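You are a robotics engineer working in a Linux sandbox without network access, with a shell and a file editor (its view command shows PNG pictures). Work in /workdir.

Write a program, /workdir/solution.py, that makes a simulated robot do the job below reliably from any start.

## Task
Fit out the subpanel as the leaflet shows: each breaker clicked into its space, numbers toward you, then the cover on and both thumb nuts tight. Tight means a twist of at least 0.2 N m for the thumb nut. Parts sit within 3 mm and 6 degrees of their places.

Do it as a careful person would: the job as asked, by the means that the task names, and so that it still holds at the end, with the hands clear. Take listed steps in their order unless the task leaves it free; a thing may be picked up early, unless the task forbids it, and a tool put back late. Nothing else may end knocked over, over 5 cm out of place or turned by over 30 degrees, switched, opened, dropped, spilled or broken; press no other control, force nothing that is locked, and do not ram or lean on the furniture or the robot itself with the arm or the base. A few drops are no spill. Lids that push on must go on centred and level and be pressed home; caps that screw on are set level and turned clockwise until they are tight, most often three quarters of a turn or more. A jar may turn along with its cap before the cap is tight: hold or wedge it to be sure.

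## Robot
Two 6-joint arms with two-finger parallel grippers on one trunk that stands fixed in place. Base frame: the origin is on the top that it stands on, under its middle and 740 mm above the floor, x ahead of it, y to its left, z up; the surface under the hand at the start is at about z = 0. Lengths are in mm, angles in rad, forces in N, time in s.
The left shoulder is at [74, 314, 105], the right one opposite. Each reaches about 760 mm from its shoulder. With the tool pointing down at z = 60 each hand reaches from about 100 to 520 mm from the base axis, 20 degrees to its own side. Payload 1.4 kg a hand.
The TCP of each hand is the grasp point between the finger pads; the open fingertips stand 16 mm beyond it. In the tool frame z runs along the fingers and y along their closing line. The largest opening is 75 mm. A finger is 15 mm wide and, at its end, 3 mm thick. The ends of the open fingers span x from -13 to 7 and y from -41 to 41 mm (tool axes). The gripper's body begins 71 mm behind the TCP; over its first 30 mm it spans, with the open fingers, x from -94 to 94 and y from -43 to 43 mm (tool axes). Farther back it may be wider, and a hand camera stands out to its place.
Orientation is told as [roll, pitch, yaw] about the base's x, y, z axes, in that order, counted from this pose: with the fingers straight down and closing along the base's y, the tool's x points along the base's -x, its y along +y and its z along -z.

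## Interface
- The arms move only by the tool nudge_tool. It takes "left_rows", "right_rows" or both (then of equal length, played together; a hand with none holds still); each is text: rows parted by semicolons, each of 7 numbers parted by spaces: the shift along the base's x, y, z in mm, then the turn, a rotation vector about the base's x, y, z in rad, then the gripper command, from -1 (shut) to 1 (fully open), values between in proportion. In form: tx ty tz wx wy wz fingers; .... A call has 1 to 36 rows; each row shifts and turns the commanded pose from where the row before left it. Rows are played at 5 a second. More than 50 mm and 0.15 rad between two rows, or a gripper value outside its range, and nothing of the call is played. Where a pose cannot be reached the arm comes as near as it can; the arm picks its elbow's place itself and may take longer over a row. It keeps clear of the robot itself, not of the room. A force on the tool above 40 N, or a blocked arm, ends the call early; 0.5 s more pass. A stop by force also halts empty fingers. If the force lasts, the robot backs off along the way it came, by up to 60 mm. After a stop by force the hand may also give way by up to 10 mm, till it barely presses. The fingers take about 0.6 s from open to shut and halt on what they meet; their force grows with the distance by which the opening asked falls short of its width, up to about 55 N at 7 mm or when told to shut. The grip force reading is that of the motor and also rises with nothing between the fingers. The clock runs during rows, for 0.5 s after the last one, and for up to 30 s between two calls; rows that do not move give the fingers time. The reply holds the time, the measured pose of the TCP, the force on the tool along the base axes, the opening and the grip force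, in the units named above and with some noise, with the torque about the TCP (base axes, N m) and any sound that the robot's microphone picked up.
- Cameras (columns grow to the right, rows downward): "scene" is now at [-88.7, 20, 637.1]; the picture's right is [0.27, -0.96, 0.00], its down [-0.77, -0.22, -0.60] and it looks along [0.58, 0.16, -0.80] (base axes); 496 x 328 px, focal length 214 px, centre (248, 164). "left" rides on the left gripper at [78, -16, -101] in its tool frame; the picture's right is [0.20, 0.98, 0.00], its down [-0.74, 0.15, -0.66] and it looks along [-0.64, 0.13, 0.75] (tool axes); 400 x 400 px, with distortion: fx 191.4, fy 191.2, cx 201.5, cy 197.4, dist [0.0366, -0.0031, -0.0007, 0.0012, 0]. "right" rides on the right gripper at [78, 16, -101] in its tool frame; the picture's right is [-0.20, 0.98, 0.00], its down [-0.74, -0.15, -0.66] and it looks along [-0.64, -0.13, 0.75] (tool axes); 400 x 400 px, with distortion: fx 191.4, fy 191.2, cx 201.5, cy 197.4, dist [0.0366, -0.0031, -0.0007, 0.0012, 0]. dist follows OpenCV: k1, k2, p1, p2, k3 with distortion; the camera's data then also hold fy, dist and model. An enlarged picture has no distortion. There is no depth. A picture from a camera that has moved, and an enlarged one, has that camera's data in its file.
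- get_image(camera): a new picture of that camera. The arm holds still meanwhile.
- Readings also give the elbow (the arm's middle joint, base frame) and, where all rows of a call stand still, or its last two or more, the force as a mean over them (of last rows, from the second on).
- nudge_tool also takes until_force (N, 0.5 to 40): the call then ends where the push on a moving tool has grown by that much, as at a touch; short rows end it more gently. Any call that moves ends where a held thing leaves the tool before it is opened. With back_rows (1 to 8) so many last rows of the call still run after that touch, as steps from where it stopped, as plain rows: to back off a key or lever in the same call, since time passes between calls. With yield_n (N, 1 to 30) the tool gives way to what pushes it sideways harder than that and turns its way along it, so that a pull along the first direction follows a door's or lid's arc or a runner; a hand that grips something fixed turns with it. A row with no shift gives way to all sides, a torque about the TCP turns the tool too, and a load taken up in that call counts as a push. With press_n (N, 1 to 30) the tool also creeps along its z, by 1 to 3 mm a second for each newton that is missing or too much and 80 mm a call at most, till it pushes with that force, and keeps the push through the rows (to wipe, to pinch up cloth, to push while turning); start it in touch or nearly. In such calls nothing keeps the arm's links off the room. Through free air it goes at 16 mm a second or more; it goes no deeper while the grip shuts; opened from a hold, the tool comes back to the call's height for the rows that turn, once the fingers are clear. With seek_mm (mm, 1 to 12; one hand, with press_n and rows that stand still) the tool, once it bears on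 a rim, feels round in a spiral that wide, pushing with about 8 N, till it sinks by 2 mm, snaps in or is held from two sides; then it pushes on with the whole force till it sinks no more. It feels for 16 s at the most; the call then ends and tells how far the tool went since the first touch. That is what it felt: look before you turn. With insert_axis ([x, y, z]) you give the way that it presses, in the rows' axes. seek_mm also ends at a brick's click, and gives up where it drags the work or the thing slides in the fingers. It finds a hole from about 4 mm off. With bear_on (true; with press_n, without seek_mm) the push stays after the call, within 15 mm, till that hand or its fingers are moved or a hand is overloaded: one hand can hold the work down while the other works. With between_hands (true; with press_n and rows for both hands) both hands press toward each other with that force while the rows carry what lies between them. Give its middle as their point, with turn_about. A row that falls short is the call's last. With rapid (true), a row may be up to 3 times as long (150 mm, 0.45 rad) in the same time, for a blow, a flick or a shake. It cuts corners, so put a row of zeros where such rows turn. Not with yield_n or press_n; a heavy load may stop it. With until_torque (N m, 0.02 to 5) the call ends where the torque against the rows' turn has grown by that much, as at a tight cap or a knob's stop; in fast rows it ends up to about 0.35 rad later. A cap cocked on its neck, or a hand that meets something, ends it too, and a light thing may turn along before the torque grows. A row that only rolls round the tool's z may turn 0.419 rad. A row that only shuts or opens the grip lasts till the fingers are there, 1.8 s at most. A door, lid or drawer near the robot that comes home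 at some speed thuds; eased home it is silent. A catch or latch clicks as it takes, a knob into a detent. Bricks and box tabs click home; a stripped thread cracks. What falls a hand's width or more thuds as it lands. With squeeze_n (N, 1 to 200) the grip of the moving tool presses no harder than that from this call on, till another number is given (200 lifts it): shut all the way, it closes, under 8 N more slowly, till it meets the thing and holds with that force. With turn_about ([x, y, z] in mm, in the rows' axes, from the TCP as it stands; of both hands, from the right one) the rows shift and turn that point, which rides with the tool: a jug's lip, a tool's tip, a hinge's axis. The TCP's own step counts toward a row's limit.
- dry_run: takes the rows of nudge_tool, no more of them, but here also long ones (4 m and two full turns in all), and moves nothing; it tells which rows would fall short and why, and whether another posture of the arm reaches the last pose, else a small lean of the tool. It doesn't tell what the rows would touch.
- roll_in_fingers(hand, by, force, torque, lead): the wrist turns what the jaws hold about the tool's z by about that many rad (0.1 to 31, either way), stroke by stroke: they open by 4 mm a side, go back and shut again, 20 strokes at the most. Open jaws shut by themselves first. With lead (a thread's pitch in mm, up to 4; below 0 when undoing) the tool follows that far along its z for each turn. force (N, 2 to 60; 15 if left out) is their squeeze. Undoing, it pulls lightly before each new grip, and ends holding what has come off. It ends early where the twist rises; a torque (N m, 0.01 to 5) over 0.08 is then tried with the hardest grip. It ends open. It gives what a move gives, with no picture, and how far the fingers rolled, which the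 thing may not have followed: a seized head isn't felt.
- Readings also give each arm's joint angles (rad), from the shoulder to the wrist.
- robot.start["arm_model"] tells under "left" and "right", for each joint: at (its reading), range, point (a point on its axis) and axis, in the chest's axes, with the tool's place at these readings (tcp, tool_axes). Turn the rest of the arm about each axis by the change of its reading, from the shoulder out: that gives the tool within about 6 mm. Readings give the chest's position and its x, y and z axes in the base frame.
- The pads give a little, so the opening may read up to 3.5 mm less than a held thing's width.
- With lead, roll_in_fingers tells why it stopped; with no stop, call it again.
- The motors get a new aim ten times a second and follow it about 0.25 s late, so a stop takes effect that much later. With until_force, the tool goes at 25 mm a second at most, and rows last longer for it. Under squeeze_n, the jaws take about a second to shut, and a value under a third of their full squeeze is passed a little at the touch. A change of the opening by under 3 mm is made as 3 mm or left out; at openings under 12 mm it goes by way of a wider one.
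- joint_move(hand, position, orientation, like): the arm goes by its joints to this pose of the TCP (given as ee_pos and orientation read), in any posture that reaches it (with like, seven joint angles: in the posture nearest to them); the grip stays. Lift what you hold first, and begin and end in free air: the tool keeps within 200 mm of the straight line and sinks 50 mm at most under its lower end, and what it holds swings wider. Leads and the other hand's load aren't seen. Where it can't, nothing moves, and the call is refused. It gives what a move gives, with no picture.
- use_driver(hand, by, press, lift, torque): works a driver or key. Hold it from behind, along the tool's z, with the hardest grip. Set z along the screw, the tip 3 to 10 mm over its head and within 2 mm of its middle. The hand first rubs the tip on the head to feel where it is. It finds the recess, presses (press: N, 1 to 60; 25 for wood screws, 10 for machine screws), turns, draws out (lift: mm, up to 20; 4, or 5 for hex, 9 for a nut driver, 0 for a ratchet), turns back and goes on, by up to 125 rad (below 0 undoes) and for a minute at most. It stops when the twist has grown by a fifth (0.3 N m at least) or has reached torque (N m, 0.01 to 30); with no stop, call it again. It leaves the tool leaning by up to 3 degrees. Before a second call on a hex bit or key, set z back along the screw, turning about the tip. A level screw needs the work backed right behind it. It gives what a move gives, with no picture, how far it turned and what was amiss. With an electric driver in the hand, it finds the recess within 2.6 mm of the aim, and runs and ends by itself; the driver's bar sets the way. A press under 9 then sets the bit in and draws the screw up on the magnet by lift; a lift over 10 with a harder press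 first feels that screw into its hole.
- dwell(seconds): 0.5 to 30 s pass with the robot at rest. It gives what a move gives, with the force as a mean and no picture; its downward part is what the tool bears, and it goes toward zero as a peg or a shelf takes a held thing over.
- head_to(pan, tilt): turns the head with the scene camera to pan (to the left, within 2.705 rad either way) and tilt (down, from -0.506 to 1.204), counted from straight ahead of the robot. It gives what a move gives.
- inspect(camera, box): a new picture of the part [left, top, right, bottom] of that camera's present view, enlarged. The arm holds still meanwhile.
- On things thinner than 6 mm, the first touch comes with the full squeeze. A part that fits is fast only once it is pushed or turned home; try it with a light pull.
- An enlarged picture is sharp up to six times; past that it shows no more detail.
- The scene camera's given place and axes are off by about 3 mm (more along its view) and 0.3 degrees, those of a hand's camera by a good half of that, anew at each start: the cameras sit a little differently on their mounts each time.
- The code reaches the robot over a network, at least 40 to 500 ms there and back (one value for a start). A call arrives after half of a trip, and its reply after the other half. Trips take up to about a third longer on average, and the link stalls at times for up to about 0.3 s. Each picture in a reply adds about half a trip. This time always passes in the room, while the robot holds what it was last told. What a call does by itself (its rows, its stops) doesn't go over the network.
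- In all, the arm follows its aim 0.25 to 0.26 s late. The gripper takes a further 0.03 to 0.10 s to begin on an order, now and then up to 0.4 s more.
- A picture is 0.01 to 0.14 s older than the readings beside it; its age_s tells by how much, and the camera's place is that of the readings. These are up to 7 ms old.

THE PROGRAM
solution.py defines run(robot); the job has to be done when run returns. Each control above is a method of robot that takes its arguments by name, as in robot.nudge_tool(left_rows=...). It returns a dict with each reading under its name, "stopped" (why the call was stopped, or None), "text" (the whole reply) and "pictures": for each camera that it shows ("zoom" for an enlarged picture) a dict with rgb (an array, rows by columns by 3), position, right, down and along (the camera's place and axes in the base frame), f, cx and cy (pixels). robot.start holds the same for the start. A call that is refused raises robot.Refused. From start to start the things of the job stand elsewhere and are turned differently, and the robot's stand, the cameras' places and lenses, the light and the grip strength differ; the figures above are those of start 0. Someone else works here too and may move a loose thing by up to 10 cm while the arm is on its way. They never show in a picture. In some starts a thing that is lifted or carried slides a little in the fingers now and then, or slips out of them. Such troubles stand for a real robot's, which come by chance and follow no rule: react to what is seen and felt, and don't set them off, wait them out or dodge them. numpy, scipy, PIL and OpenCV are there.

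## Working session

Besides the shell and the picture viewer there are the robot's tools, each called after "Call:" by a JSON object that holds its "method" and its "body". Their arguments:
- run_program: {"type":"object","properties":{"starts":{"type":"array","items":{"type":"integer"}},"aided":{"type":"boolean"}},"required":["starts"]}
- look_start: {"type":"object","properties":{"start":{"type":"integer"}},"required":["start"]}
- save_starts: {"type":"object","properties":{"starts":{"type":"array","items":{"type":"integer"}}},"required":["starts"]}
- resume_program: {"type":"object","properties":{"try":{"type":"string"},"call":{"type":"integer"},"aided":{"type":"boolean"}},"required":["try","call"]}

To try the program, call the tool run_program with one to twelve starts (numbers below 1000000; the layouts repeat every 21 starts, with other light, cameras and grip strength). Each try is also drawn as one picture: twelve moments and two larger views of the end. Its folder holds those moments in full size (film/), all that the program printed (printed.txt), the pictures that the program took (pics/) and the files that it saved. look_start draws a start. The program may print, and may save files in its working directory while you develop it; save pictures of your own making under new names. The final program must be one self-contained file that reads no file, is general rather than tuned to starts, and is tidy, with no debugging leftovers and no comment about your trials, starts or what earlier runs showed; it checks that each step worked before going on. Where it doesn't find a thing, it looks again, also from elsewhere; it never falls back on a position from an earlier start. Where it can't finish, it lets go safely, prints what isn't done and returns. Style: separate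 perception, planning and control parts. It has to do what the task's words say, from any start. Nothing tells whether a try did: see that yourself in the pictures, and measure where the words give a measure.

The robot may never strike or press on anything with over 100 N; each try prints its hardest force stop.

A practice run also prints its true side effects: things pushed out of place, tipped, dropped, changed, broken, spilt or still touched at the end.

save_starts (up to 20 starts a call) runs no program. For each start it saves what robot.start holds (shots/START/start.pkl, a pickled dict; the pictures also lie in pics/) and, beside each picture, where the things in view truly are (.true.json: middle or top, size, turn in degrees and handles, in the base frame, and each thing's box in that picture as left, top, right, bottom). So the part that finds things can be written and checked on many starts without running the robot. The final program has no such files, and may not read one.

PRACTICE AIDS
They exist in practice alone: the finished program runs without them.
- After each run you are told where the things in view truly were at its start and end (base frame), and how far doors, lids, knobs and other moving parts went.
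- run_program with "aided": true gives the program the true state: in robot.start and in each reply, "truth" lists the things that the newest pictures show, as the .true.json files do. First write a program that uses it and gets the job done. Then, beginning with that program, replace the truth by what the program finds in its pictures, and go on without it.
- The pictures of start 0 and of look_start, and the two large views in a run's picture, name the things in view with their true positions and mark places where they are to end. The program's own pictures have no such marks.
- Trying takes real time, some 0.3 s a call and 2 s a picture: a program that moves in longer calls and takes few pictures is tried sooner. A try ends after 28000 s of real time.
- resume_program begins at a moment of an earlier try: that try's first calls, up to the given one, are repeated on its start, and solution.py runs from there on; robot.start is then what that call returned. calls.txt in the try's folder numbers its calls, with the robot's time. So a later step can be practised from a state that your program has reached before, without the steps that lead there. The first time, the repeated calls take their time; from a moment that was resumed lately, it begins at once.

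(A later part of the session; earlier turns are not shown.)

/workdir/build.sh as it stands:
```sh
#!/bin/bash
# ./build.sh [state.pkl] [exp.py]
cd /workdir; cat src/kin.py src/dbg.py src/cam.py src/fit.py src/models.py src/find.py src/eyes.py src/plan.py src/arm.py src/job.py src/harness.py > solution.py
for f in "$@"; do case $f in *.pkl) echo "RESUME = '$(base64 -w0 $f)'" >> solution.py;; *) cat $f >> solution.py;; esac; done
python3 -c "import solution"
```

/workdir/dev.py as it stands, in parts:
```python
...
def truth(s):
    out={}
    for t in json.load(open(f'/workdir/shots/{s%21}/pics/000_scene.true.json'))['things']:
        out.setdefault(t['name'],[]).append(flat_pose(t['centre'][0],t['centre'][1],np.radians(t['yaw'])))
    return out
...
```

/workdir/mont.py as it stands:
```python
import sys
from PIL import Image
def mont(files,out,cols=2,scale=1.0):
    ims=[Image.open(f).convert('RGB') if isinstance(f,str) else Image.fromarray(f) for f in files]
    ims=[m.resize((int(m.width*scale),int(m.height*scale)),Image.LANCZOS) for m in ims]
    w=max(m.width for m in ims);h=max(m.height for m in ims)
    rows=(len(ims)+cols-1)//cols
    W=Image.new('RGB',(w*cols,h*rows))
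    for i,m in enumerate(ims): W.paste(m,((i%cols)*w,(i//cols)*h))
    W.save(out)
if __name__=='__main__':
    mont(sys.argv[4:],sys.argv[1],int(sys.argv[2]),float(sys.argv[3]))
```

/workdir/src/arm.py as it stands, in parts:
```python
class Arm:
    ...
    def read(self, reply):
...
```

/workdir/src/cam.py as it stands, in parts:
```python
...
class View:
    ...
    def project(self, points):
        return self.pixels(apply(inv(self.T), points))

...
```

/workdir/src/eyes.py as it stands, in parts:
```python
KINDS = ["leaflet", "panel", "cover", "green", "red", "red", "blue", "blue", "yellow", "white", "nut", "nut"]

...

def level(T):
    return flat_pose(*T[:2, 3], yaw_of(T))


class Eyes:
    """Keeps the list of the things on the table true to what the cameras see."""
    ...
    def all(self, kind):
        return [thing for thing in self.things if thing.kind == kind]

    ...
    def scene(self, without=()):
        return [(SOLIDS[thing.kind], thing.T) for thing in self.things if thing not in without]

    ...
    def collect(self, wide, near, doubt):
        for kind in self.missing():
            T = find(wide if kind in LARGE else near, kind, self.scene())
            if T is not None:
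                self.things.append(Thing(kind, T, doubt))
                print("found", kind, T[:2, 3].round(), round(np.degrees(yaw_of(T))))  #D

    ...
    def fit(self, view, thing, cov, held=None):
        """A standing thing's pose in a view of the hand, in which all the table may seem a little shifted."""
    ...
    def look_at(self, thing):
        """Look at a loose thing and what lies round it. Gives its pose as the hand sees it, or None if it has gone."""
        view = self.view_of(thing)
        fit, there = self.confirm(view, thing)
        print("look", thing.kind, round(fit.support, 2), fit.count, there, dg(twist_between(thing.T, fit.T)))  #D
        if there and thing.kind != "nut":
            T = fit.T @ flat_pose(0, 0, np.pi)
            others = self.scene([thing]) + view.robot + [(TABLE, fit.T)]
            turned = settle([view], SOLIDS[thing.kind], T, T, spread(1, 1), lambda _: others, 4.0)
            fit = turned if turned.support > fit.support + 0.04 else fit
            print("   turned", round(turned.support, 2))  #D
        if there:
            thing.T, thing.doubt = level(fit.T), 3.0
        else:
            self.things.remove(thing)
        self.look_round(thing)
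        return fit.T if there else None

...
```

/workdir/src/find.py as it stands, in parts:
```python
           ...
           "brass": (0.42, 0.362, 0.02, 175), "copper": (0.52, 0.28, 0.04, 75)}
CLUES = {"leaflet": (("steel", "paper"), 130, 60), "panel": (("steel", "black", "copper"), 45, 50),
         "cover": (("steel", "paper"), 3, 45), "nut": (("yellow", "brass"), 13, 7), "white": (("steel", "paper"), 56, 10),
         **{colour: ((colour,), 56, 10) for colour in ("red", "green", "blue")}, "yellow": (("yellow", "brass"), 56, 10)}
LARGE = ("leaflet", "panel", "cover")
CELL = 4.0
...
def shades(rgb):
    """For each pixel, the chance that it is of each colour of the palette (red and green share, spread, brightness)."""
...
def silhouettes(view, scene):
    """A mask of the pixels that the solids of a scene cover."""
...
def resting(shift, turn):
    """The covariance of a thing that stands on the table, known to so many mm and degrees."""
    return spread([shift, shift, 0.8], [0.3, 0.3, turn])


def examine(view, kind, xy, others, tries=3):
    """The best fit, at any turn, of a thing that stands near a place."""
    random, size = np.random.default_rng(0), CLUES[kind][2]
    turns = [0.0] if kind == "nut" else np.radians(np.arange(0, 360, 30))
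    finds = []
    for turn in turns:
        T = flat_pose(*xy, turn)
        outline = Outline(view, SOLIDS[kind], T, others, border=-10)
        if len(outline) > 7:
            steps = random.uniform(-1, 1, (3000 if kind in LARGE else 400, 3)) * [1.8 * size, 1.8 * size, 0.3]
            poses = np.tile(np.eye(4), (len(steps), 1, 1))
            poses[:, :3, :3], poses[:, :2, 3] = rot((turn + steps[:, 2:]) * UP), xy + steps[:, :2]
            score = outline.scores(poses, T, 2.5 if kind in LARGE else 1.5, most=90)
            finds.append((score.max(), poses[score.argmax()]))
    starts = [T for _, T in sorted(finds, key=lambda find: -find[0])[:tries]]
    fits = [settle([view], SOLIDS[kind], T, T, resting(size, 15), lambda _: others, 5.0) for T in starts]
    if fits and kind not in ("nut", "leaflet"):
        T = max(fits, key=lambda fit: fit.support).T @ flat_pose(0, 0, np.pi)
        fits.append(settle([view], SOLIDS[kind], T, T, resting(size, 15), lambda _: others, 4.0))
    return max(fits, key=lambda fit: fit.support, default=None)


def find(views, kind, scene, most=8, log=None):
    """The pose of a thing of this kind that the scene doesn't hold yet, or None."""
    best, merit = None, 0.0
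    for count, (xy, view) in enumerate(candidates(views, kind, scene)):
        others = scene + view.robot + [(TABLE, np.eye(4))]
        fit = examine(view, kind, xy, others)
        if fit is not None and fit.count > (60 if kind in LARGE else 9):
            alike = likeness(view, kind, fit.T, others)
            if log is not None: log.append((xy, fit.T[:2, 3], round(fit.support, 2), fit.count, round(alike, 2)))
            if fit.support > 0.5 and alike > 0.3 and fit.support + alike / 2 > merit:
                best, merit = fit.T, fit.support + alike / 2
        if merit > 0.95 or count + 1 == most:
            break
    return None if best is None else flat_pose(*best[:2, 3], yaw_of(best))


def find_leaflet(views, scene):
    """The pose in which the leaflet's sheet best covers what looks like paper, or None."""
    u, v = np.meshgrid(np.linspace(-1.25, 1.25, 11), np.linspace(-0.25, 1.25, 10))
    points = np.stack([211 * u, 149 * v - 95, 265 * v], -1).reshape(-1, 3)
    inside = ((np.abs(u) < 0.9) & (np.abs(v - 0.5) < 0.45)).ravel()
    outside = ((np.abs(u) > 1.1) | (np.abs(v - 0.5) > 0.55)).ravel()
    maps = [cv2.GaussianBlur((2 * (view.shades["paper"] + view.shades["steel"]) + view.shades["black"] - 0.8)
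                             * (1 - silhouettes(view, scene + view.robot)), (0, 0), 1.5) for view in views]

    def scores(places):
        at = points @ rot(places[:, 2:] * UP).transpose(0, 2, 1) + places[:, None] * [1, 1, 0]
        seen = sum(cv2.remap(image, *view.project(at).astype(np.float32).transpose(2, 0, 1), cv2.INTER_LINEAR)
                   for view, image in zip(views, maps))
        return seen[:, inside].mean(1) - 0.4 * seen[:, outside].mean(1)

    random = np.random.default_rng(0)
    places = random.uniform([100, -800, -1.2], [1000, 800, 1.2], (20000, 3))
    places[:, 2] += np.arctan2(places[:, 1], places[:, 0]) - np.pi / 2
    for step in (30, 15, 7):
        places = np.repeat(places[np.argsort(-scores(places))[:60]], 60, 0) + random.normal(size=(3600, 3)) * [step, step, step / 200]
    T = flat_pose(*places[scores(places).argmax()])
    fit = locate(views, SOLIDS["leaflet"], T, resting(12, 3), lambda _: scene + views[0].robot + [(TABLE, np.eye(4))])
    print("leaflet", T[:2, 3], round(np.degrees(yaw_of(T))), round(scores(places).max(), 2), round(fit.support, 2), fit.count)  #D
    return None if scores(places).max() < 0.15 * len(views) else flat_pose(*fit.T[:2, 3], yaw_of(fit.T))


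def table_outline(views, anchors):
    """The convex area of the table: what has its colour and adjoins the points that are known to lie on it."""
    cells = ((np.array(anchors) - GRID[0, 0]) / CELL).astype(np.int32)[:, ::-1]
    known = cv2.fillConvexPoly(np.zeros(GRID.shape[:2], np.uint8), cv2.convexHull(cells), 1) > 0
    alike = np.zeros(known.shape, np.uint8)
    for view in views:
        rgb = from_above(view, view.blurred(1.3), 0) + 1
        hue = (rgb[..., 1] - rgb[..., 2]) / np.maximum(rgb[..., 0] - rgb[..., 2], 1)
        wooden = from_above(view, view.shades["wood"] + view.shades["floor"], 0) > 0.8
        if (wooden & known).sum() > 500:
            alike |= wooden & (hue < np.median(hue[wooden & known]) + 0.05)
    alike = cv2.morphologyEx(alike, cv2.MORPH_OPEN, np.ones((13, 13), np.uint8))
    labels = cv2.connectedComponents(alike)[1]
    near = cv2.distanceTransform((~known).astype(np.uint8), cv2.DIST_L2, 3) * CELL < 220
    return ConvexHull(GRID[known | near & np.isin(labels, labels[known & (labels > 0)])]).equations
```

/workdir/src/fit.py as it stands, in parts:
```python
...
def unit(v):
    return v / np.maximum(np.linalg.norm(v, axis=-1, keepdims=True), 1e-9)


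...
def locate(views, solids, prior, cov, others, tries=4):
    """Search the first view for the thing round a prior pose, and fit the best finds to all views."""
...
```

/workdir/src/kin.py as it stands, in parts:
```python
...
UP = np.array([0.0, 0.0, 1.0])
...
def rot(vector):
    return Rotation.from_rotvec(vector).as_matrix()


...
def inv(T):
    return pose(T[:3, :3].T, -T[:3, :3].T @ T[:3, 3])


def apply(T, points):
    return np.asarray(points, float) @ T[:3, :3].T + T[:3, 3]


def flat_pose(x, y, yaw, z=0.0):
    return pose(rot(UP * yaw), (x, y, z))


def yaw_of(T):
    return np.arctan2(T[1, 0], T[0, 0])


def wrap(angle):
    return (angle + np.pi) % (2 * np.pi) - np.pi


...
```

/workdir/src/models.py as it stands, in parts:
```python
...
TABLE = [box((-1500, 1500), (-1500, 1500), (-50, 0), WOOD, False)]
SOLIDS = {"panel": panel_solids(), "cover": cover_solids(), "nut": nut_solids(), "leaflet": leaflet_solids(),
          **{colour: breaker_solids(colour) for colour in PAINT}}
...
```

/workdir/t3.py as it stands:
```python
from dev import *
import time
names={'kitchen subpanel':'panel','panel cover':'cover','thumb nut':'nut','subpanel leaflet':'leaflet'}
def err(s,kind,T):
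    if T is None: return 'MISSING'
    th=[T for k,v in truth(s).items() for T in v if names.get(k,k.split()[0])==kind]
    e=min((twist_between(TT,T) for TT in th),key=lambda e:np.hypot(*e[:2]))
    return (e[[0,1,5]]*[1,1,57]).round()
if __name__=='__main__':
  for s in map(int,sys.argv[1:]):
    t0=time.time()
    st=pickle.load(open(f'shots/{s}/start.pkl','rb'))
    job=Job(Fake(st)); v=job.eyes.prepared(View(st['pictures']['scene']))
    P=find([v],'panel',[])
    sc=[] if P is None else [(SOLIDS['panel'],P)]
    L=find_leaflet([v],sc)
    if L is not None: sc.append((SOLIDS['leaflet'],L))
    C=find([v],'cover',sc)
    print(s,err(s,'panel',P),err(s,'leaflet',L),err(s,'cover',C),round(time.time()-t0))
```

```bash
cd /workdir; cat src/job.py
```

```text
SPACES = [("green", 1.5), ("red", 3), ("blue", 4), ("white", 5), ("red", 6), ("yellow", 7), ("blue", 8)]
WEIGHTS = {"cover": 3.0, "nut": 0.3, "green": 1.5}


class Trouble(Exception):
    """A step went wrong in a way that a fresh look and another attempt may mend."""


def raised(T, height):
    return pose(None, UP * height) @ T


class Hand:
    """Takes, carries and puts down things with the working arm."""

    def __init__(self, arm, eyes, planner):
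        self.arm, self.eyes, self.planner = arm, eyes, planner
        self.thing, self.grip, self.held = None, None, None

    def follow(self, path, **options):
        if path is None:
            raise Trouble("no way for the arm")
        arrived = self.arm.follow(path, **options)
        if self.thing is not None:
            self.thing.T = self.arm.pose() @ self.held
            if self.arm.gap < 0.5 * self.grip.width:
                self.eyes.things.remove(self.thing)
                self.let_go()
                raise Trouble("it slipped out of the fingers")
        if not arrived:
            raise Trouble("the arm was stopped")

    def go(self, T, speed=35.0):
        """Go to a tool pose round everything that is in the way, leaning if the reach demands it."""
        arm, goal = self.arm, self.planner.reach(T)
        load = None if self.thing is None else (self.thing.kind, self.held)
        ways = (self.planner.route(arm.q, goal, max(arm.gap, arm.opening), load, [self.thing], room)
                for room in ((22, 10) if goal is not None else ()))
        arm.drag += 0.5 * (Arm.DRAG - arm.drag)
        self.follow(next((way for way in ways if way is not None), None), speed=speed)

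    def slide(self, T, speed=10.0, **options):
        """Go straight to a tool pose."""
        self.follow(None if T is None else self.arm.line(T), speed=speed, **options)

    def rise(self, height=55.0):
        """Go straight up as far as the reach allows, then on by leaning."""
        start = self.arm.pose()
        for first in (height, 25.0, 12.0, 0.0):
            path, top = self.arm.line(raised(start, first)), self.planner.above(start, height)
            if path is not None:
                return self.follow(path + ([] if top is None or first == height else [self.arm.solve(top)[0]]), speed=12)

    def let_go(self, wider=16.0):
        """Ease off and open the fingers."""
        arm = self.arm
        self.thing = arm.load = None
        arm.follow([arm.q], rest=0)
        arm.open_to(min(max(arm.gap + wider, 38), FULL_GAP), 2)

    def approach(self, thing, tool):
        """Look at a thing from above the pose in which the tool is to meet it. Gives its pose as seen."""
        self.go(self.planner.above(tool, 55))
        seen = self.eyes.look_at(thing)
        if seen is None:
            raise Trouble(f"the {thing.kind} is no longer where it was")
        return seen

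    def grasp(self, thing, grip, seen):
        arm, tool = self.arm, seen @ grip.T
        near = raised(tool, 28) if arm.line(raised(tool, 28)) else self.planner.above(tool, 28)
        self.slide(near, speed=15)
        arm.settle(near, PAD, tolerance=1.5, tries=2)
        self.slide(raised(tool, 4), speed=8)
        arm.settle(raised(tool, 4), PAD, tolerance=1.1, tries=3)
        self.slide(tool, speed=5)
        miss = apply(tool, PAD) - apply(arm.pose(), PAD)
        print("grasp", thing.kind, miss, arm.force)  #D
        if miss[2] < -5:
            raise Trouble("the fingers came down on something")
        self.close(thing, grip, seen)
        self.rise(40)
        print("lifted", arm.gap, arm.force, 'lag', (arm.command - arm.motor - arm.sag(arm.q)) * 1000)  #D
        self.see_load(spread(2, 2) if grip.steady else spread(3, [4, 4, 12]))

    def close(self, thing, grip, seen):
        """Shut the fingers on a thing that lies at the pose seen."""
        arm = self.arm
        arm.open_to(0, 2)
        if abs(arm.gap - grip.width) > (3.5 if grip.steady else 9):
            print("gap", arm.gap)  #D
            arm.open_to(grip.opening)
            raise Trouble("the grip missed")
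        held = inv(arm.pose()) @ seen @ grip.T @ inv(grip.held)
        held[1, 3] = inv(grip.held)[1, 3]
        self.thing, self.grip, self.held = thing, grip, held
        arm.load = WEIGHTS.get(thing.kind, 0.8), apply(held, [0, 0, 10])

    def lower(self, seat, beyond):
        """Lower the held thing gently onto a seat. Gives how far off the seat it came to rest."""
        self.slide(raised(seat, -beyond) @ inv(self.held), speed=6)
        miss = twist_between(seat, self.thing.T)
        print("  down", dg(miss), self.arm.force)  #D
        return miss

    def press_home(self, tool, tip):
        """Press on a breaker's shoulders with both fingertips, harder and harder. Gives whether it clicked."""
        arm, before = self.arm, self.arm.snaps
        self.slide(raised(tool, -3), speed=5)
        for force in (14, 20, 25, 30, 34, 36, 36):
            if arm.snaps == before:
                arm.press(-force * UP, tip, 3)
                print("  press", force, dg(twist_between(tool, arm.pose())), arm.force)  #D
        for force in (10, 0):
            arm.press(-force * UP, tip, 2)
        return arm.snaps > before

    def tighten(self, nut, seat):
        """Turn a nut clockwise, stroke by stroke, until it has twice stopped the twist at once, down on its seat."""
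        arm, planner = self.arm, self.planner
        grip, turns = max(((grip, planner.stroke(nut, seat, grip.T, 44)) for grip in TWISTING), key=lambda way: len(way[1]) // 4)
        if len(turns) < 6:
            raise Trouble("the nut can't be turned from here")
        if np.linalg.norm(apply(arm.pose(), PAD) - apply(seat @ grip.T, PAD)) > 15:
            arm.open_to(44, 1)
            self.go(planner.above(turns[-1] @ grip.T, 30))
        shift, stops, turned = np.zeros(3), 0, 0.0
        for count in range(int(70 / (0.1 * len(turns)))):
            tools = [pose(None, shift) @ T @ grip.T for T in turns]
            path = [arm.solve(T)[0] for T in tools]
            self.follow([q for q in path[::-1] if q[5] > arm.q[5]] or path[:1])
            if count % 4 == 0 or stops:
                seen = self.eyes.look_at_nut(nut, raised(seat, max(THREAD_Z - TIGHT_Z - turned / (2 * np.pi), 0)))
                if seen is None:
                    self.eyes.things.remove(nut)
                    raise Trouble("the nut isn't on its stud")
                shift = (seen[:3, 3] - seat[:3, 3]) * [1, 1, 0]
                tools = [pose(None, shift) @ T @ grip.T for T in turns]
                path = [arm.solve(T)[0] for T in tools]
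            arm.settle(tools[0], PAD, tolerance=2.0, tries=2)
            arm.open_to(0, 2)
            if abs(arm.gap - grip.width) < 3.5:
                start = arm.q[5]
                arm.follow(path, rest=0, until_torque=0.33, push=(-3.0 * UP * (turned < 4), PAD))
                turned += start - arm.q[5]
                stops = stops + 1 if "torque" in arm.halt and (stops == 0 or start - arm.q[5] < 0.4) else 0
                print("  stroke", count, "%.1f" % turned, stops, arm.gap, apply(inv(seat) @ arm.pose(), PAD))  #D
            self.let_go(44 - arm.gap)
            if stops == 2:
                nut.T = seat
                return self.rise(45)
        raise Trouble("the nut doesn't come tight")

    def see_load(self, cov, view=None):
        """Measure how the thing lies in the fingers."""
        view = view or self.eyes.view_of(self.thing)
        around = carried(cov, inv(pose(None, apply(inv(self.held), PAD))))
        held = self.eyes.in_hand(view, self.thing, self.held, around)
        if held is None:
            held = self.eyes.in_hand(view, self.thing, self.held, 9 * around)
        if held is not None:
            self.held = held
        self.thing.T = self.arm.pose() @ self.held

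    def put_down(self, spot):
        arm, thing = self.arm, self.thing
        self.go(self.planner.above(spot @ inv(self.held), 25))
        self.see_load(spread(1.5, 2))
        tool = spot @ inv(self.held)
        self.slide(raised(tool, 8))
        arm.settle(raised(tool, 8), self.held[:3, 3], tolerance=2, tries=2)
        self.slide(raised(tool, -4), speed=5)
        thing.T, thing.doubt = level(thing.T), 4.0
        self.let_go()
        self.rise()

    def drag(self, cover):
        """Draw the cover nearer with the fingertips."""
        arm, plan = self.arm, self.planner.drag_for(cover)
        if plan is not None:
            arm.open_to(0, 1)
            seen = self.approach(cover, plan[0])
            plan = self.planner.drag_for(cover)
        if plan is None:
            raise Trouble("the cover is out of reach")
        tool, shift = plan
        tip = FINGERTIP[(FINGERTIP @ tool[2, :3]).argmin()]
        print("drag", apply(inv(cover.T) @ tool, tip), shift, np.arccos(-tool[2, 2]))  #D
        self.go(raised(tool, 14))
        arm.settle(raised(tool, 10), tip, tolerance=2.5, tries=2)
        self.slide(raised(tool, -3), speed=5)
        start, way = arm.pose(), unit(shift)
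        arm.press(-6 * UP, tip)
        self.follow(arm.line(pose(None, shift) @ start, start), speed=9, push=(4 * way - 9 * UP, tip))
        went = np.linalg.norm(arm.pose()[:2, 3] - start[:2, 3])
        print("  dragged", went, arm.force)  #D
        cover.T, cover.doubt = dragged(cover.T, apply(inv(cover.T) @ start, tip)[:2], way[:2], 0.93 * went, 0.9)[-1], 16.0
        self.follow([arm.q], rest=0)
        self.rise(70)
        if self.eyes.look_at(cover) is None:
            raise Trouble("the cover didn't follow the fingers")

    def take(self, thing, goal):
        """Get a thing into a grip with which it can be set at its goal, moving it or its neighbours first if need be."""
        planner, looked, seen = self.planner, None, None
        for _ in range(14):
            if thing not in self.eyes.things:
                raise Trouble(f"the {thing.kind} is no longer where it was")
            move = planner.next_move(thing, goal)
            if move is None and thing.kind == "cover":
                self.drag(thing)
                continue
            if move is None:
                raise Trouble(f"the {thing.kind} is out of reach")
            item, grip, spot = move
            tool = item.T @ grip.T
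            print("move", item.kind, desc(grip), None if spot is None else spot[:2, 3])  #D
            offset = twist_between(planner.above(tool, 55), self.arm.pose())
            if self.arm.opening != grip.opening:
                self.arm.open_to(grip.opening, 1)
            if looked is not item or np.linalg.norm(offset[:3]) > 20 or np.linalg.norm(offset[3:]) > 0.25:
                looked, seen = item, self.approach(item, tool)
                continue
            self.grasp(item, grip, seen)
            off = apply(inv(self.held), PAD) - apply(grip.held, PAD)
            print("  off", off)  #D
            if spot is None and (item.kind not in PAINT or off[0] > -3.5 and off[2] < 6):
                return
            spot = level(seen) if spot is None else spot
            if not planner.allows(spot @ inv(self.held), grip.opening, planner.obstacles([item])):
                other = planner.spot_for(item, [(grip, inv(self.held))], GRIPS[item.kind][:12], yaw_of(goal))
                spot = level(seen) if other is None else other[1]
            self.put_down(spot)
            looked = None
        raise Trouble(f"no good grip on the {thing.kind}")


class Job:
    """The steps of the leaflet, each checked before the next."""

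    def __init__(self, robot):
        self.arms = [Arm(robot, side) for side in ("left", "right")]
        self.eyes = Eyes(robot, self.arms)
        self.hand, self.planner, self.done = None, None, 0

    @property
    def arm(self):
        return self.arms[0]

    @property
    def panel(self):
        return self.eyes.all("panel")[0]

    def prepare(self):
        """Find everything, choose the arm, and teach it its errors over the panel."""
        eyes = self.eyes
        views = eyes.survey()
        if not eyes.all("panel") or not eyes.all("leaflet"):
            raise Trouble("the panel or its leaflet isn't in sight")
        self.arms.sort(key=lambda arm: np.linalg.norm(arm.kin.base - self.panel.T[:3, 3]))
        self.planner = Planner(*self.arms, eyes.things)
        feet = [arm.kin.base[:2] for arm in self.arms]
        self.planner.table = table_outline(views, feet + [np.zeros(2)] + [thing.T[:2, 3] for thing in eyes.things])
        self.hand = Hand(self.arm, eyes, self.planner)
        self.arm.open_to(66, 1)
        for x, lean in ((-30, 0.3), (60, 0.0)):
            tools = [self.panel.T @ flat_pose(0, 0, turn) @ pose(None, (x, 0, 0)) @ Grip(0, lean, 125, 0).T for turn in (0, np.pi)]
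            self.hand.go(max(tools, key=lambda T: self.arm.solve(T)[1] + 9 * (self.planner.reach(T) is not None)))
            if eyes.sight_panel(eyes.hand_view()) is None:
                raise Trouble("the hand's camera doesn't see the panel")

    def search(self, kind):
        """Look for missing things from the head and from places all over the table, until one of this kind is free."""
        eyes, base = self.eyes, self.arm.kin.base
        places = [T for T in (self.panel.T @ flat_pose(x, y, 0) for x in (250, -250, 430, -430, 0) for y in (0, -190, 170))
                  if self.planner.on_table(T[:2, 3]) > 20]
        for count, place in enumerate([None] + places):
            if any(not thing.fitted for thing in eyes.all(kind)):
                return
            if place is not None:
                out = place[:3, 3] - base
                at = base + unit(out) * np.clip(np.linalg.norm(out) - 60, 230, 520) + UP * 170
                try:
                    self.hand.go(pose(rot(UP * np.arctan2(out[1], out[0])) @ TOOL_DOWN, at))
                except Trouble:
                    continue
                eyes.look_round()
            if count % 3 == 0 and kind in eyes.missing():
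                eyes.survey()
        raise Trouble(f"no {kind} is in sight")

    def fetch(self, kind, place):
        """Take the nearest loose thing of a kind, to be set at a place in the panel."""
        self.search(kind)
        thing = min((thing for thing in self.eyes.all(kind) if not thing.fitted),
                    key=lambda thing: np.linalg.norm(thing.T[:3, 3] - self.arm.kin.base))
        self.hand.take(thing, self.panel.T @ place)
        return thing

    def sight(self, points=None):
        """Measure the panel and the held thing in one picture. Gives the panel's pose as the hand sees it."""
        hand = self.hand
        view = self.eyes.hand_view(None if points is None else apply(self.panel.T, points), 10)
        seen = self.eyes.sight_panel(view, hand.thing)
        if seen is None:
            raise Trouble("the panel isn't where it was")
        if hand.thing is not None:
            hand.see_load(spread(1, 1.2), view)
        return seen

    def align(self, place, points=None, tolerance=0.8):
        """Bring the held thing to a pose over the panel, looking as often as needed. Gives the panel's pose as seen."""
        hand, seen = self.hand, self.sight(points)
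        for _ in range(3):
            self.arm.settle(seen @ place @ inv(hand.held), hand.held[:3, 3], tolerance=0.8 * tolerance, tries=5)
            seen = self.sight(points)
            miss = twist_between(seen @ place, self.arm.pose() @ hand.held)
            print("  aligned", dg(miss))  #D
            if np.abs(miss[:2]).max() < tolerance:
                break
        return seen

    def fit_breaker(self, colour, space):
        hand, arm = self.hand, self.arm
        place = pose(None, ((space - 4.5) * PITCH, 0, SEAT_Z))
        breaker = self.fetch(colour, place)
        aside = pose(None, (min(space - 1.5, 1) * 11, 0, 0))
        hand.go(raised(self.panel.T @ aside @ place, 88) @ inv(hand.held))
        hand.go(raised(self.sight() @ aside @ place, 28) @ inv(hand.held), speed=15)
        region = apply(place, [(x, y, z) for x in (-45, 45) for y in (-66, 66) for z in (0, 80)])
        for _ in range(4):
            seat = self.align(raised(place, 20), region) @ place
            miss = hand.lower(seat, 3)
            if miss[2] < 5:
                grip = hand.grip
                hand.let_go(6)
                if hand.press_home(seat @ grip.T, grip.tip):
                    break
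                hand.close(breaker, grip, seat)
            hand.slide(raised(seat, 24) @ inv(hand.held))
        else:
            raise Trouble(f"the {colour} breaker doesn't click into its space")
        breaker.T, breaker.fitted = self.panel.T @ place, True
        hand.rise(45)
        self.press_loose_breakers(grip)

    def press_loose_breakers(self, grip):
        """If a catch was heard to let go, press on the fitted breakers until it takes hold again."""
        hand, arm = self.hand, self.arm
        fitted = sorted((thing for thing in self.eyes.things if thing.fitted and thing.kind in PAINT),
                        key=lambda thing: -apply(inv(self.panel.T), thing.T[:3, 3])[0])
        for breaker in fitted:
            tool = self.planner.above(breaker.T @ grip.T, 35)
            if arm.snaps - arm.pops < len(fitted) and tool is not None:
                hand.go(tool)
                tool = self.sight() @ inv(self.panel.T) @ breaker.T @ grip.T
                arm.settle(raised(tool, 20), PAD, tolerance=1.0)
                hand.press_home(tool, grip.tip)
                hand.rise(45)
        arm.snaps, arm.pops = len(fitted), 0

    def fit_cover(self):
        hand, arm = self.hand, self.arm
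        place = pose(None, (0, 0, RIM_Z))
        cover = self.fetch("cover", place)
        mark(self, "cover_in_hand")  #D
        hand.go(raised(self.panel.T @ place, 45) @ inv(hand.held), speed=20)
        for x, y in ((0, 0), (0, 0), (1.3, 0), (-1.3, 0), (0, 1.3), (0, -1.3)):
            seat = self.align(pose(None, (x, y, 26)) @ place, tolerance=0.7) @ pose(None, (x, y, 0)) @ place
            miss = hand.lower(seat, 5)
            if miss[2] < 6 and np.abs(miss[3:5]).max() < 0.03:
                break
            hand.slide(raised(seat, 28) @ inv(hand.held))
        else:
            raise Trouble("the cover doesn't go over its studs")
        hand.let_go()
        cover.T = self.panel.T @ place
        hand.rise(45)
        cover.fitted = True
        self.sight()

    def start_nut(self, stud):
        """Set a nut on a stud and turn it till the thread takes it. Gives the nut and its seat."""
        hand, arm, eyes = self.hand, self.arm, self.eyes
        nut = self.fetch("nut", flat_pose(*stud, 0, THREAD_Z))
        mark(self, "nut_in_hand")  #D
        hover = self.planner.stroke(nut, self.panel.T @ flat_pose(*stud, 0, STUD_Z + 15), inv(hand.held), 25)
        if not hover:
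            raise Trouble("the stud is out of reach")
        place = flat_pose(*stud, yaw_of(inv(self.panel.T) @ hover[len(hover) // 8]))
        hand.go(raised(self.panel.T @ place, STUD_Z + 28) @ inv(hand.held))
        for x, y in ((0, 0), (0, 0), (1.5, 0), (-1.5, 0), (0, 1.5), (0, -1.5)):
            foot = self.align(raised(place, STUD_Z + 14), tolerance=1.5) @ place
            view = eyes.hand_view(apply(foot, [(0, 0, TIGHT_Z), (0, 0, STUD_Z + 35)]), 12)
            hand.see_load(spread([1, 1, 0.5], 0.7), view)
            foot = eyes.sight_stud(view, foot, nut)
            aim = foot @ pose(None, (x, y, 0))
            arm.settle(raised(aim, STUD_Z + 5) @ inv(hand.held), hand.held[:3, 3], tolerance=0.6, tries=4)
            hand.lower(raised(aim, THREAD_Z), 0)
            turns = self.planner.stroke(nut, raised(aim, THREAD_Z), inv(hand.held), 25)
            path = [q for q in (arm.solve(T @ inv(hand.held))[0] for T in turns) if q[5] < arm.q[5] - 0.05]
            hand.follow(path, push=(-4 * UP, hand.held[:3, 3]))
            miss = apply(inv(raised(foot, THREAD_Z)), nut.T[:3, 3])
            print("  started", miss, len(path))  #D
            if np.linalg.norm(miss[:2]) < 6 and miss[2] < 3:
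                hand.let_go(19)
                nut.T, nut.fitted = self.panel.T @ flat_pose(*stud, 0, THREAD_Z), True
                return nut
            hand.rise(20)
            hand.go(raised(self.panel.T @ place, STUD_Z + 20) @ inv(hand.held))
        raise Trouble("the nut doesn't go onto its stud")

    def fit_nut(self, stud):
        seat = self.panel.T @ flat_pose(*stud, 0, TIGHT_Z)
        on = [nut for nut in self.eyes.all("nut") if nut.fitted and np.linalg.norm(nut.T[:2, 3] - seat[:2, 3]) < 20]
        nut = on[0] if on else self.start_nut(stud)
        mark(self, "nut_started")  #D
        self.hand.tighten(nut, self.panel.T @ flat_pose(*stud, 0, TIGHT_Z))

    def steps(self):
        yield "finding the parts", self.prepare
        for colour, space in SPACES:
            yield f"the {colour} breaker in space {int(space)}", lambda: self.fit_breaker(colour, space)
        yield "the cover", self.fit_cover
        for name, stud in zip(("first", "second"), STUDS):
            yield f"the {name} thumb nut", lambda: self.fit_nut(stud)

    def recover(self):
        """Get back to an empty hand in free air."""
        hand = self.hand
        if hand is None:
            return
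        hand.rise(40)
        if hand.thing is not None:
            found = self.planner.spot_for(hand.thing, [(hand.grip, inv(hand.held))], GRIPS[hand.thing.kind][:12], yaw_of(self.panel.T))
            if found is not None:
                hand.put_down(found[1])

    def carry_out(self):
        for name, step in islice(self.steps(), self.done, None):
            for _ in range(6):
                try:
                    print("=== %s  t=%.0f" % (name, self.arm.reply["time_s"]))  #D
                    step()
                    break
                except Trouble as trouble:
                    print(f"Trouble with {name}: {trouble}.")
                    self.recover()
            else:
                print(f"Not done: {name}, and the steps after it.")
                return
            self.done += 1
            mark(self, "step%d" % self.done)  #D
        print("Done.")


def run(robot):
    Job(robot).carry_out()
```

```bash
cd /workdir; cat > t9.py <<'EOF'
from dev import *
for s in range(21):
    try: t=truth(s)
    except Exception as e: continue
    P=t.get('kitchen subpanel',[None])[0]; L=t.get('subpanel leaflet',[None])[0]
    if P is None or L is None: print(s,t.keys()); continue
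    D=inv(P)@L
    print(s,P[:2,3],round(np.degrees(yaw_of(P))),L[:2,3],round(np.degrees(yaw_of(L))),'rel',D[:2,3],round(np.degrees(yaw_of(D))), 'az',round(np.degrees(wrap(yaw_of(L)-np.arctan2(L[1,3],L[0,3])+np.pi/2))))
EOF
python3 t9.py
```

```text
0 [411. 128.] -140 [ 551. -157.] -123 rel [ 75.9 308.3] 17 az -17
1 [355. 185.] -143 [ 570. -126.] -123 rel [ 15.5 377.8] 20 az -21
2 [396. 241.] -125 [573. -45.] -142 rel [132.8 309. ] -17 az -48
3 [387. 176.] -134 [ 587. -182.] -134 rel [118.6 392.6] 0 az -27
4 [415. 193.] -126 [594. -65.] -155 rel [103.5 296.5] -29 az -59
5 [412. 151.] -146 [ 572. -143.] -136 rel [ 31.8 333.2] 10 az -32
6 [438. 165.] -137 [ 558. -124.] -124 rel [109.3 293.2] 13 az -21
7 [397. 208.] -134 [523.   4.] -135 rel [ 59.2 232.3] -1 az -45
8 [403. 216.] -128 [ 589. -133.] -140 rel [160.5 361.4] -12 az -37
9 [404. 246.] -134 [531. -41.] -142 rel [118.2 290.7] -8 az -48
10 [319. 245.] -140 [454.   8.] -137 rel [ 48.9 268.3] 3 az -48
11 [360. 270.] -140 [503. -38.] -155 rel [ 88.4 327.9] -15 az -61
12 [364. 277.] -143 [534.  25.] -122 rel [ 15.9 303.6] 21 az -35
13 [394. 137.] -142 [672. -70.] -135 rel [-91.6 334.3] 7 az -39
14 [ 345. -168.] -97 [ 658. -355.] -98 rel [147.5 333.5] -1 az 20
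15 [359. 339.] -142 [615.  37.] -136 rel [-15.8 395.6] 6 az -49
17 [ 379. -281.] -45 [671. -58.] -39 rel [ 48.8 364.2] 6 az 56
18 [392. 181.] -131 [ 512. -190.] -126 rel [201.3 334. ] 5 az -16
19 [396. 217.] -136 [617. -93.] -121 rel [ 56.4 376.5] 15 az -22
```

```bash
cd /workdir; python3 - <<'EOF'
import re
s=open('src/find.py').read()
a=s.index('def find_leaflet'); b=s.index('def table_outline')
s=s[:a]+'''def find_leaflet(views, panel, scene):
    """The pose, behind the panel, in which the leaflet's sheet best covers what looks like paper, or None."""
    u, v = np.meshgrid(np.linspace(-1.25, 1.25, 11), np.linspace(-0.25, 1.25, 10))
    points = np.stack([211 * u, 149 * v - 95, 265 * v], -1).reshape(-1, 3)
    inside = ((np.abs(u) < 0.9) & (np.abs(v - 0.5) < 0.45)).ravel()
    outside = ((np.abs(u) > 1.1) | (np.abs(v - 0.5) > 0.55)).ravel()
    maps = [cv2.GaussianBlur((2 * (view.shades["paper"] + view.shades["steel"]) + view.shades["black"] - 0.8)
                             * (1 - silhouettes(view, scene + view.robot)), (0, 0), 1.5) for view in views]

    def scores(places):
        at = apply(panel, points @ rot(places[:, 2:] * UP).transpose(0, 2, 1) + places[:, None] * [1, 1, 0])
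        seen = sum(cv2.remap(image, *view.project(at).astype(np.float32).transpose(2, 0, 1), cv2.INTER_LINEAR)
                   for view, image in zip(views, maps))
        return seen[:, inside].mean(1) - 0.4 * seen[:, outside].mean(1)

    random, fits = np.random.default_rng(0), []
    others = scene + views[0].robot + [(TABLE, np.eye(4))]
    for turn in (-0.5, 0.0, 0.5):
        low, high = np.array([-400, 180, turn - 0.3]), np.array([400, 550, turn + 0.3])
        places = random.uniform(low, high, (5000, 3))
        for step in (30, 15, 7):
            places = np.repeat(places[np.argsort(-scores(places))[:40]], 40, 0)
            places = np.clip(places + random.normal(size=places.shape) * [step, step, step / 200], low, high)
        T = panel @ flat_pose(*places[scores(places).argmax()])
        facing = sorted(views, key=lambda view: -unit(T[:3, 3] - view.T[:3, 3]) @ view.T[:3, 2])
        if scores(places).max() > 0.15 * len(views):
            fits.append(locate(facing, SOLIDS["leaflet"], T, resting(12, 3), lambda _: others, 2))
            print("leaflet", T[:2, 3], round(np.degrees(yaw_of(T))), round(scores(places).max(), 2), round(fits[-1].support, 2), fits[-1].count)  #D
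    return level(max(fits, key=lambda fit: fit.support).T) if fits else None


'''+s[b:]
s=s.replace('''    return None if best is None else flat_pose(*best[:2, 3], yaw_of(best))''','''    return None if best is None else level(best)''')
s=s.replace('''CLUES = {"leaflet": (("steel", "paper"), 130, 60), "panel"''','''CLUES = {"panel"''')
s=s.replace('''kind not in ("nut", "leaflet")''','''kind != "nut"''')
s=s.replace('LARGE = ("leaflet", "panel", "cover")','LARGE = ("panel", "cover")')
open('src/find.py','w').write(s)
s=open('src/eyes.py').read()
s=s.replace('''def level(T):
    return flat_pose(*T[:2, 3], yaw_of(T))


''','')
s=s.replace('KINDS = ["leaflet", "panel",','KINDS = ["panel", "leaflet",')
s=s.replace('''            T = find(wide if kind in LARGE else near, kind, self.scene())
''','''            if kind == "leaflet":
                T = find_leaflet(wide, self.all("panel")[0].T, self.scene()) if self.all("panel") else None
            else:
                T = find(wide if kind in LARGE else near, kind, self.scene())
''')
open('src/eyes.py','w').write(s)
s=open('src/kin.py').read()
s=s.replace('''def wrap(angle):''','''def level(T):
    return flat_pose(*T[:2, 3], yaw_of(T))


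def wrap(angle):''')
open('src/kin.py','w').write(s)
s=open('t3.py').read()
s=s.replace("find_leaflet([v],sc)","find_leaflet([v],P,sc)")
open('t3.py','w').write(s)
EOF
(python3 t3.py 0 1 2 3 4 5 6 7 8 9 > /tmp/a.txt &  python3 t3.py 10 11 12 13 14 15 17 18 19 > /tmp/b.txt; wait); cat /tmp/a.txt /tmp/b.txt | grep -v '^leaflet'; grep -B3 -E '^(3|14|18) ' /tmp/a.txt /tmp/b.txt
```

```text
0 [ 5. -0.  0.] [4. 0. 0.] [ 6. -0.  1.] 3
1 [-6.  1.  0.] [-5. 10.  2.] [-11.   9.   0.] 3
2 [-8.  0. -0.] [-10.  -3.  -0.] [-10.  -1.   0.] 2
3 [-2.  6. -0.] [-5. 10.  0.] [-5.  6.  0.] 2
4 [-6. -3. -0.] [-8. -4.  0.] [-10.  -2.  -0.] 2
5 [ 1. -1.  0.] [-4.  3.  1.] [-2. -2.  1.] 2
6 [-8.  2. -1.] [-6.  8.  0.] [-14.   5.   0.] 2
7 [-1. -3. -1.] [-2. -5. -0.] [-1. -4.  0.] 3
8 [ 3. -7. -0.] [  5. -12.  -1.] [ 8. -4.  0.] 2
9 [ 3. -4.  0.] [ 0. -2.  1.] [ 0. -2.  0.] 2
10 [ 2. -3.  0.] [ 0. -2.  1.] [ 1. -6.  0.] 3
11 [ 2. -4. -0.] [ 2. -5.  0.] [ 4. -5.  1.] 3
12 [-1.  3. -0.] [-2.  3.  0.] [-1.  0.  0.] 2
13 [3. 1. 0.] [-2.  6.  1.] [1. 1. 0.] 2
14 [ 5. -1. -0.] [3. 3. 1.] [ 5. -1.  0.] 3
15 [-3. -3.  1.] [-8. -3.  1.] [-8. -6.  0.] 3
17 [-7. -2.  0.] [-5. -3.  0.] [-5. -2.  0.] 2
18 [-2. -2. -1.] [-5.  2. -1.] [-6. -0. -0.] 4
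19 [-5.  1. -0.] [-1.  8.  1.] [-8.  7. -1.] 2
/tmp/a.txt-leaflet [ 735. -122.] -171 1.05 0.38 58
/tmp/a.txt-leaflet [ 617.4 -159.5] -132 1.0 0.94 64
/tmp/a.txt-leaflet [ 618.8 -173.3] -123 0.87 0.85 59
/tmp/a.txt:3 [-2.  6. -0.] [-5. 10.  0.] [-5.  6.  0.] 2
--
/tmp/b.txt-leaflet [ 670.4 -293.1] -143 0.47 0.26 25
/tmp/b.txt-leaflet [ 666.7 -317.3] -97 0.45 0.97 32
/tmp/b.txt-leaflet [ 799.9 -258.5] -52 0.45 0.25 31
/tmp/b.txt:14 [ 5. -1. -0.] [3. 3. 1.] [ 5. -1.  0.] 3
--
/tmp/b.txt-leaflet [ 581.6 -127. ] -157 1.06 0.19 76
/tmp/b.txt-leaflet [ 539.7 -150.1] -132 1.06 0.84 62
/tmp/b.txt-leaflet [ 521.1 -165.1] -120 0.99 0.92 63
/tmp/b.txt:18 [-2. -2. -1.] [-5.  2. -1.] [-6. -0. -0.] 4
```

```bash
cd /workdir; ./build.sh && echo built
```

```text
built
```

Call:
{"method": "run_program", "body": {"starts": [0,14]}}

```text
start 0: the program ran to its end; ended at 624 s after 518 calls; force stops 0; side effects: none; picture: runs/019_start0/film.png
truly, at the start (base frame, mm): kitchen subpanel middle [411.0, 128.0, 45.0], turned -140.0 degrees; panel cover middle [769.0, 305.0, 11.0], turned -136.0 degrees; green double breaker middle [140.0, -14.0, 36.0], turned -157.0 degrees; red breaker middle [570.0, 318.0, 36.0], turned -173.0 degrees; blue breaker middle [118.0, -198.0, 36.0], turned -153.0 degrees; white breaker middle [466.0, 418.0, 36.0], turned -154.0 degrees; red breaker middle [243.0, 4.0, 36.0], turned -139.0 degrees; yellow breaker middle [668.0, 547.0, 36.0], turned -106.0 degrees; blue breaker middle [568.0, 510.0, 36.0], turned -159.0 degrees; thumb nut middle [274.0, -66.0, 8.0], turned -143.0 degrees; thumb nut middle [167.0, -100.0, 8.0], turned -165.0 degrees; subpanel leaflet middle [551.0, -157.0, 133.0], turned -123.0 degrees
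truly, at the end (base frame, mm): kitchen subpanel middle [411.0, 128.0, 45.0], turned -140.0 degrees; panel cover middle [769.0, 305.0, 11.0], turned -136.0 degrees; green double breaker middle [470.0, 177.0, 62.0], turned -140.0 degrees; red breaker middle [503.0, 326.0, 12.0], turned -27.0 degrees; blue breaker middle [118.0, -198.0, 36.0], turned -153.0 degrees; red breaker middle [441.0, 153.0, 63.0], turned -140.0 degrees; thumb nut middle [274.0, -66.0, 8.0], turned -143.0 degrees; thumb nut middle [167.0, -100.0, 8.0], turned -165.0 degrees; subpanel leaflet middle [551.0, -157.0, 133.0], turned -123.0 degrees
 3: the red breaker doesn't click into its space.
in hand 0.85 321 [ 0.2 -0.2 -4.2  0.7  2.4 -0. ]
=== the red breaker in space 3  t=381
move red A0.2 None
look red 0.8 404 True [-0.4 -0.6 -2.8 -0.4  0.5  0.2]
   turned 0.63
move red A0.2 None
grasp red [1.1 0.3 0.3] [-1.5  0.7  3. ]
lifted 43.4 [-0.6  0.2 -4.2] lag [  0.9 -24.1 -23.8  14.9  -3.7  -8.7]
in hand 0.84 322 [-1.1 -0.6  0.4  0.3  0.1 -0.3]
  off [ 1.9  0.6 -0.1]
panel 0.82 410 [-0.4 -0.4 -0.2  0.   0.1  0.2]
in hand 0.74 106 [-0.1 -0.1 -0.2  0.   0.3  0.1]
panel 0.75 611 [ 0.2  1.1  0.1  0.1 -0.1  0. ]
in hand 0.74 184 [ 0.1  0.3  0.1  0.3 -0.1  0.1]
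panel 0.77 570 [ 0.1  0.5  0.1  0.1 -0.  -0. ]
in hand 0.69 161 [-0.4 -0.3 -0.1 -0.2  0.3  0.2]
  aligned [ 0.2 -0.  -2.  -0.4  0.2  0.3]
  down [-0.9  0.2 -0.2  0.   0.2  0.2] [ 5.9 -2.2  2.7]
  press 14 [3.2 0.1 2.5 0.1 0.8 0.1] [ 0.3 -0.3 11.7]
  press 20 [3.6 0.4 3.1 0.  1.  0. ] [ 1.  -1.  20.5]
  press 25 [ 4.8  1.9  4.8 -0.4  1.2  0.1] [ 0.1 -1.9 24.4]
  press 30 [ 5.6  2.   8.5 -0.9  1.5  0.2] [ 3.3 -2.  29.6]
  press 34 [ 5.7  2.1  9.1 -0.9  1.5  0.2] [ 2.1 -1.5 34.6]
  press 36 [ 5.9  2.1  9.3 -1.   1.5  0.1] [ 0.2 -0.8 36.5]
  press 36 [ 6.   2.2  9.4 -1.   1.5  0.2] [ 1.  -0.7 36.5]
   REPLY {'stopped': 'stopped in row 6 (left hand): the held thing left the tool; the commanded pose is now the measured one'}
Trouble with the red breaker in space 3: it slipped out of the fingers.
=== the red breaker in space 3  t=436
move red A0.4 None
look red 0.88 382 True [-6.3  2.1 -2.4 -0.1  0.6  0.2]
   turned 0.69
move red A0.4 None
grasp red [-0.2 -0.  -1.5] [8.7 0.3 3. ]
   REPLY {'stopped': 'stopped in row 7 (left hand): the held thing left the tool; the commanded pose is now the measured one'}
Trouble with the red breaker in space 3: it slipped out of the fingers.
=== the red breaker in space 3  t=460
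   REPLY {'left hand out of reach, approached as far as the arm can': 'row 3 (row 3: the arm would meet the other arm; short by 15.0 mm and 0.035 rad)'}
found red [465. 142.] -139
move red B0.2s0.5 [388. 366.]
look red 0.47 21 False [-0.1 -3.1 -0.2 -0.   0.  -0.3]
Trouble with the red breaker in space 3: the red is no longer where it was.
=== the red breaker in space 3  t=539
   REPLY {'left hand out of reach, approached as far as the arm can': 'row 4 (row 4: the arm would meet the other arm; short by 31.0 mm and 0.087 rad)'}
Trouble with the red breaker in space 3: no red is in sight.
Not done: the red breaker in space 3, and the steps after it.

start 14: the program ran to its end; ended at 607 s after 381 calls; force stops 0; side effects: none; picture: runs/019_start14/film.png
truly, at the start (base frame, mm): kitchen subpanel middle [345.0, -168.0, 45.0], turned -97.0 degrees; panel cover middle [482.0, 184.0, 11.0], turned -80.0 degrees; green double breaker middle [253.0, -450.0, 36.0], turned -115.0 degrees; red breaker middle [163.0, -3.0, 36.0], turned -95.0 degrees; blue breaker middle [249.0, -590.0, 36.0], turned -115.0 degrees; white breaker middle [247.0, 148.0, 36.0], turned -55.0 degrees; red breaker middle [255.0, -376.0, 36.0], turned -102.0 degrees; yellow breaker middle [170.0, 287.0, 36.0], turned -56.0 degrees; blue breaker middle [232.0, 225.0, 36.0], turned -88.0 degrees; thumb nut middle [503.0, -296.0, 8.0], turned -112.0 degrees; thumb nut middle [358.0, -408.0, 8.0], turned -79.0 degrees; subpanel leaflet middle [658.0, -355.0, 133.0], turned -98.0 degrees
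truly, at the end (base frame, mm): kitchen subpanel middle [345.0, -168.0, 45.0], turned -97.0 degrees; panel cover middle [482.0, 184.0, 11.0], turned -80.0 degrees; green double breaker middle [355.0, -93.0, 62.0], turned -97.0 degrees; red breaker middle [341.0, -206.0, 62.0], turned -97.0 degrees; blue breaker middle [347.0, -156.0, 62.0], turned -97.0 degrees; white breaker middle [344.0, -181.0, 62.0], turned -97.0 degrees; red breaker middle [350.0, -130.0, 62.0], turned -97.0 degrees; yellow breaker middle [170.0, 287.0, 36.0], turned -56.0 degrees; blue breaker middle [232.0, 225.0, 36.0], turned -88.0 degrees; thumb nut middle [358.0, -408.0, 8.0], turned -79.0 degrees
.3 -0. ] [ 1.3 -0.3 11.7]
   REPLY {'heard': 'snap'}
  press 20 [ 1.5 -1.6  4.3  0.3  0.1  0. ] [ 0.  -1.8 17.1]
=== the yellow breaker in space 7  t=593
move yellow A1.1 [136.  86.]
   REPLY {'right hand out of reach, approached as far as the arm can': 'row 1 (row 1: the arm would meet the other arm; short by 18.0 mm and 0.017 rad)'}
Trouble with the yellow breaker in space 7: the arm was stopped.
   REPLY {'right hand out of reach, approached as far as the arm can': 'row 2 (row 2: the arm would meet the other arm; short by 5.0 mm and 0.0 rad)'}
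Traceback (most recent call last):
  File "solution.py", line 1817, in carry_out
    step()
    ~~~~^^
  File "solution.py", line 1796, in <lambda>
    yield f"the {colour} breaker in space {int(space)}", lambda: self.fit_breaker(colour, space)
                                                                 ~~~~~~~~~~~~~~~~^^^^^^^^^^^^^^^
  File "solution.py", line 1699, in fit_breaker
    breaker = self.fetch(colour, place)
  File "solution.py", line 1670, in fetch
    self.hand.take(thing, self.panel.T @ place)
    ~~~~~~~~~~~~~~^^^^^^^^^^^^^^^^^^^^^^^^^^^^^
  File "solution.py", line 1595, in take
    looked, seen = item, self.approach(item, tool)
                         ~~~~~~~~~~~~~^^^^^^^^^^^^
  File "solution.py", line 1436, in approach
    self.go(self.planner.above(tool, 55))
    ~~~~~~~^^^^^^^^^^^^^^^^^^^^^^^^^^^^^^
  File "solution.py", line 1413, in go
    self.follow(next((way for way in ways if way is not None), None), speed=speed)
    ~~~~~~~~~~~^^^^^^^^^^^^^^^^^^^^^^^^^^^^^^^^^^^^^^^^^^^^^^^^^^^^^^^^^^^^^^^^^^^
  File "solution.py", line 1404, in follow
    raise Trouble("the arm was stopped")
<run_path>.Trouble: the arm was stopped

During handling of the above exception, another exception occurred:

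Traceback (most recent call last):
  File "solution.py", line 1876, in run
    job.carry_out() if EXPERIMENT is None else EXPERIMENT(job)
    ~~~~~~~~~~~~~^^
  File "solution.py", line 1821, in carry_out
    self.recover()
    ~~~~~~~~~~~~^^
  File "solution.py", line 1806, in recover
    hand.rise(40)
    ~~~~~~~~~^^^^
  File "solution.py", line 1425, in rise
    return self.follow(path + ([] if top is None or first == height else [self.arm.solve(top)[0]]), speed=12)
           ~~~~~~~~~~~^^^^^^^^^^^^^^^^^^^^^^^^^^^^^^^^^^^^^^^^^^^^^^^^^^^^^^^^^^^^^^^^^^^^^^^^^^^^^^^^^^^^^^^
  File "solution.py", line 1404, in follow
    raise Trouble("the arm was stopped")
<run_path>.Trouble: the arm was stopped
```

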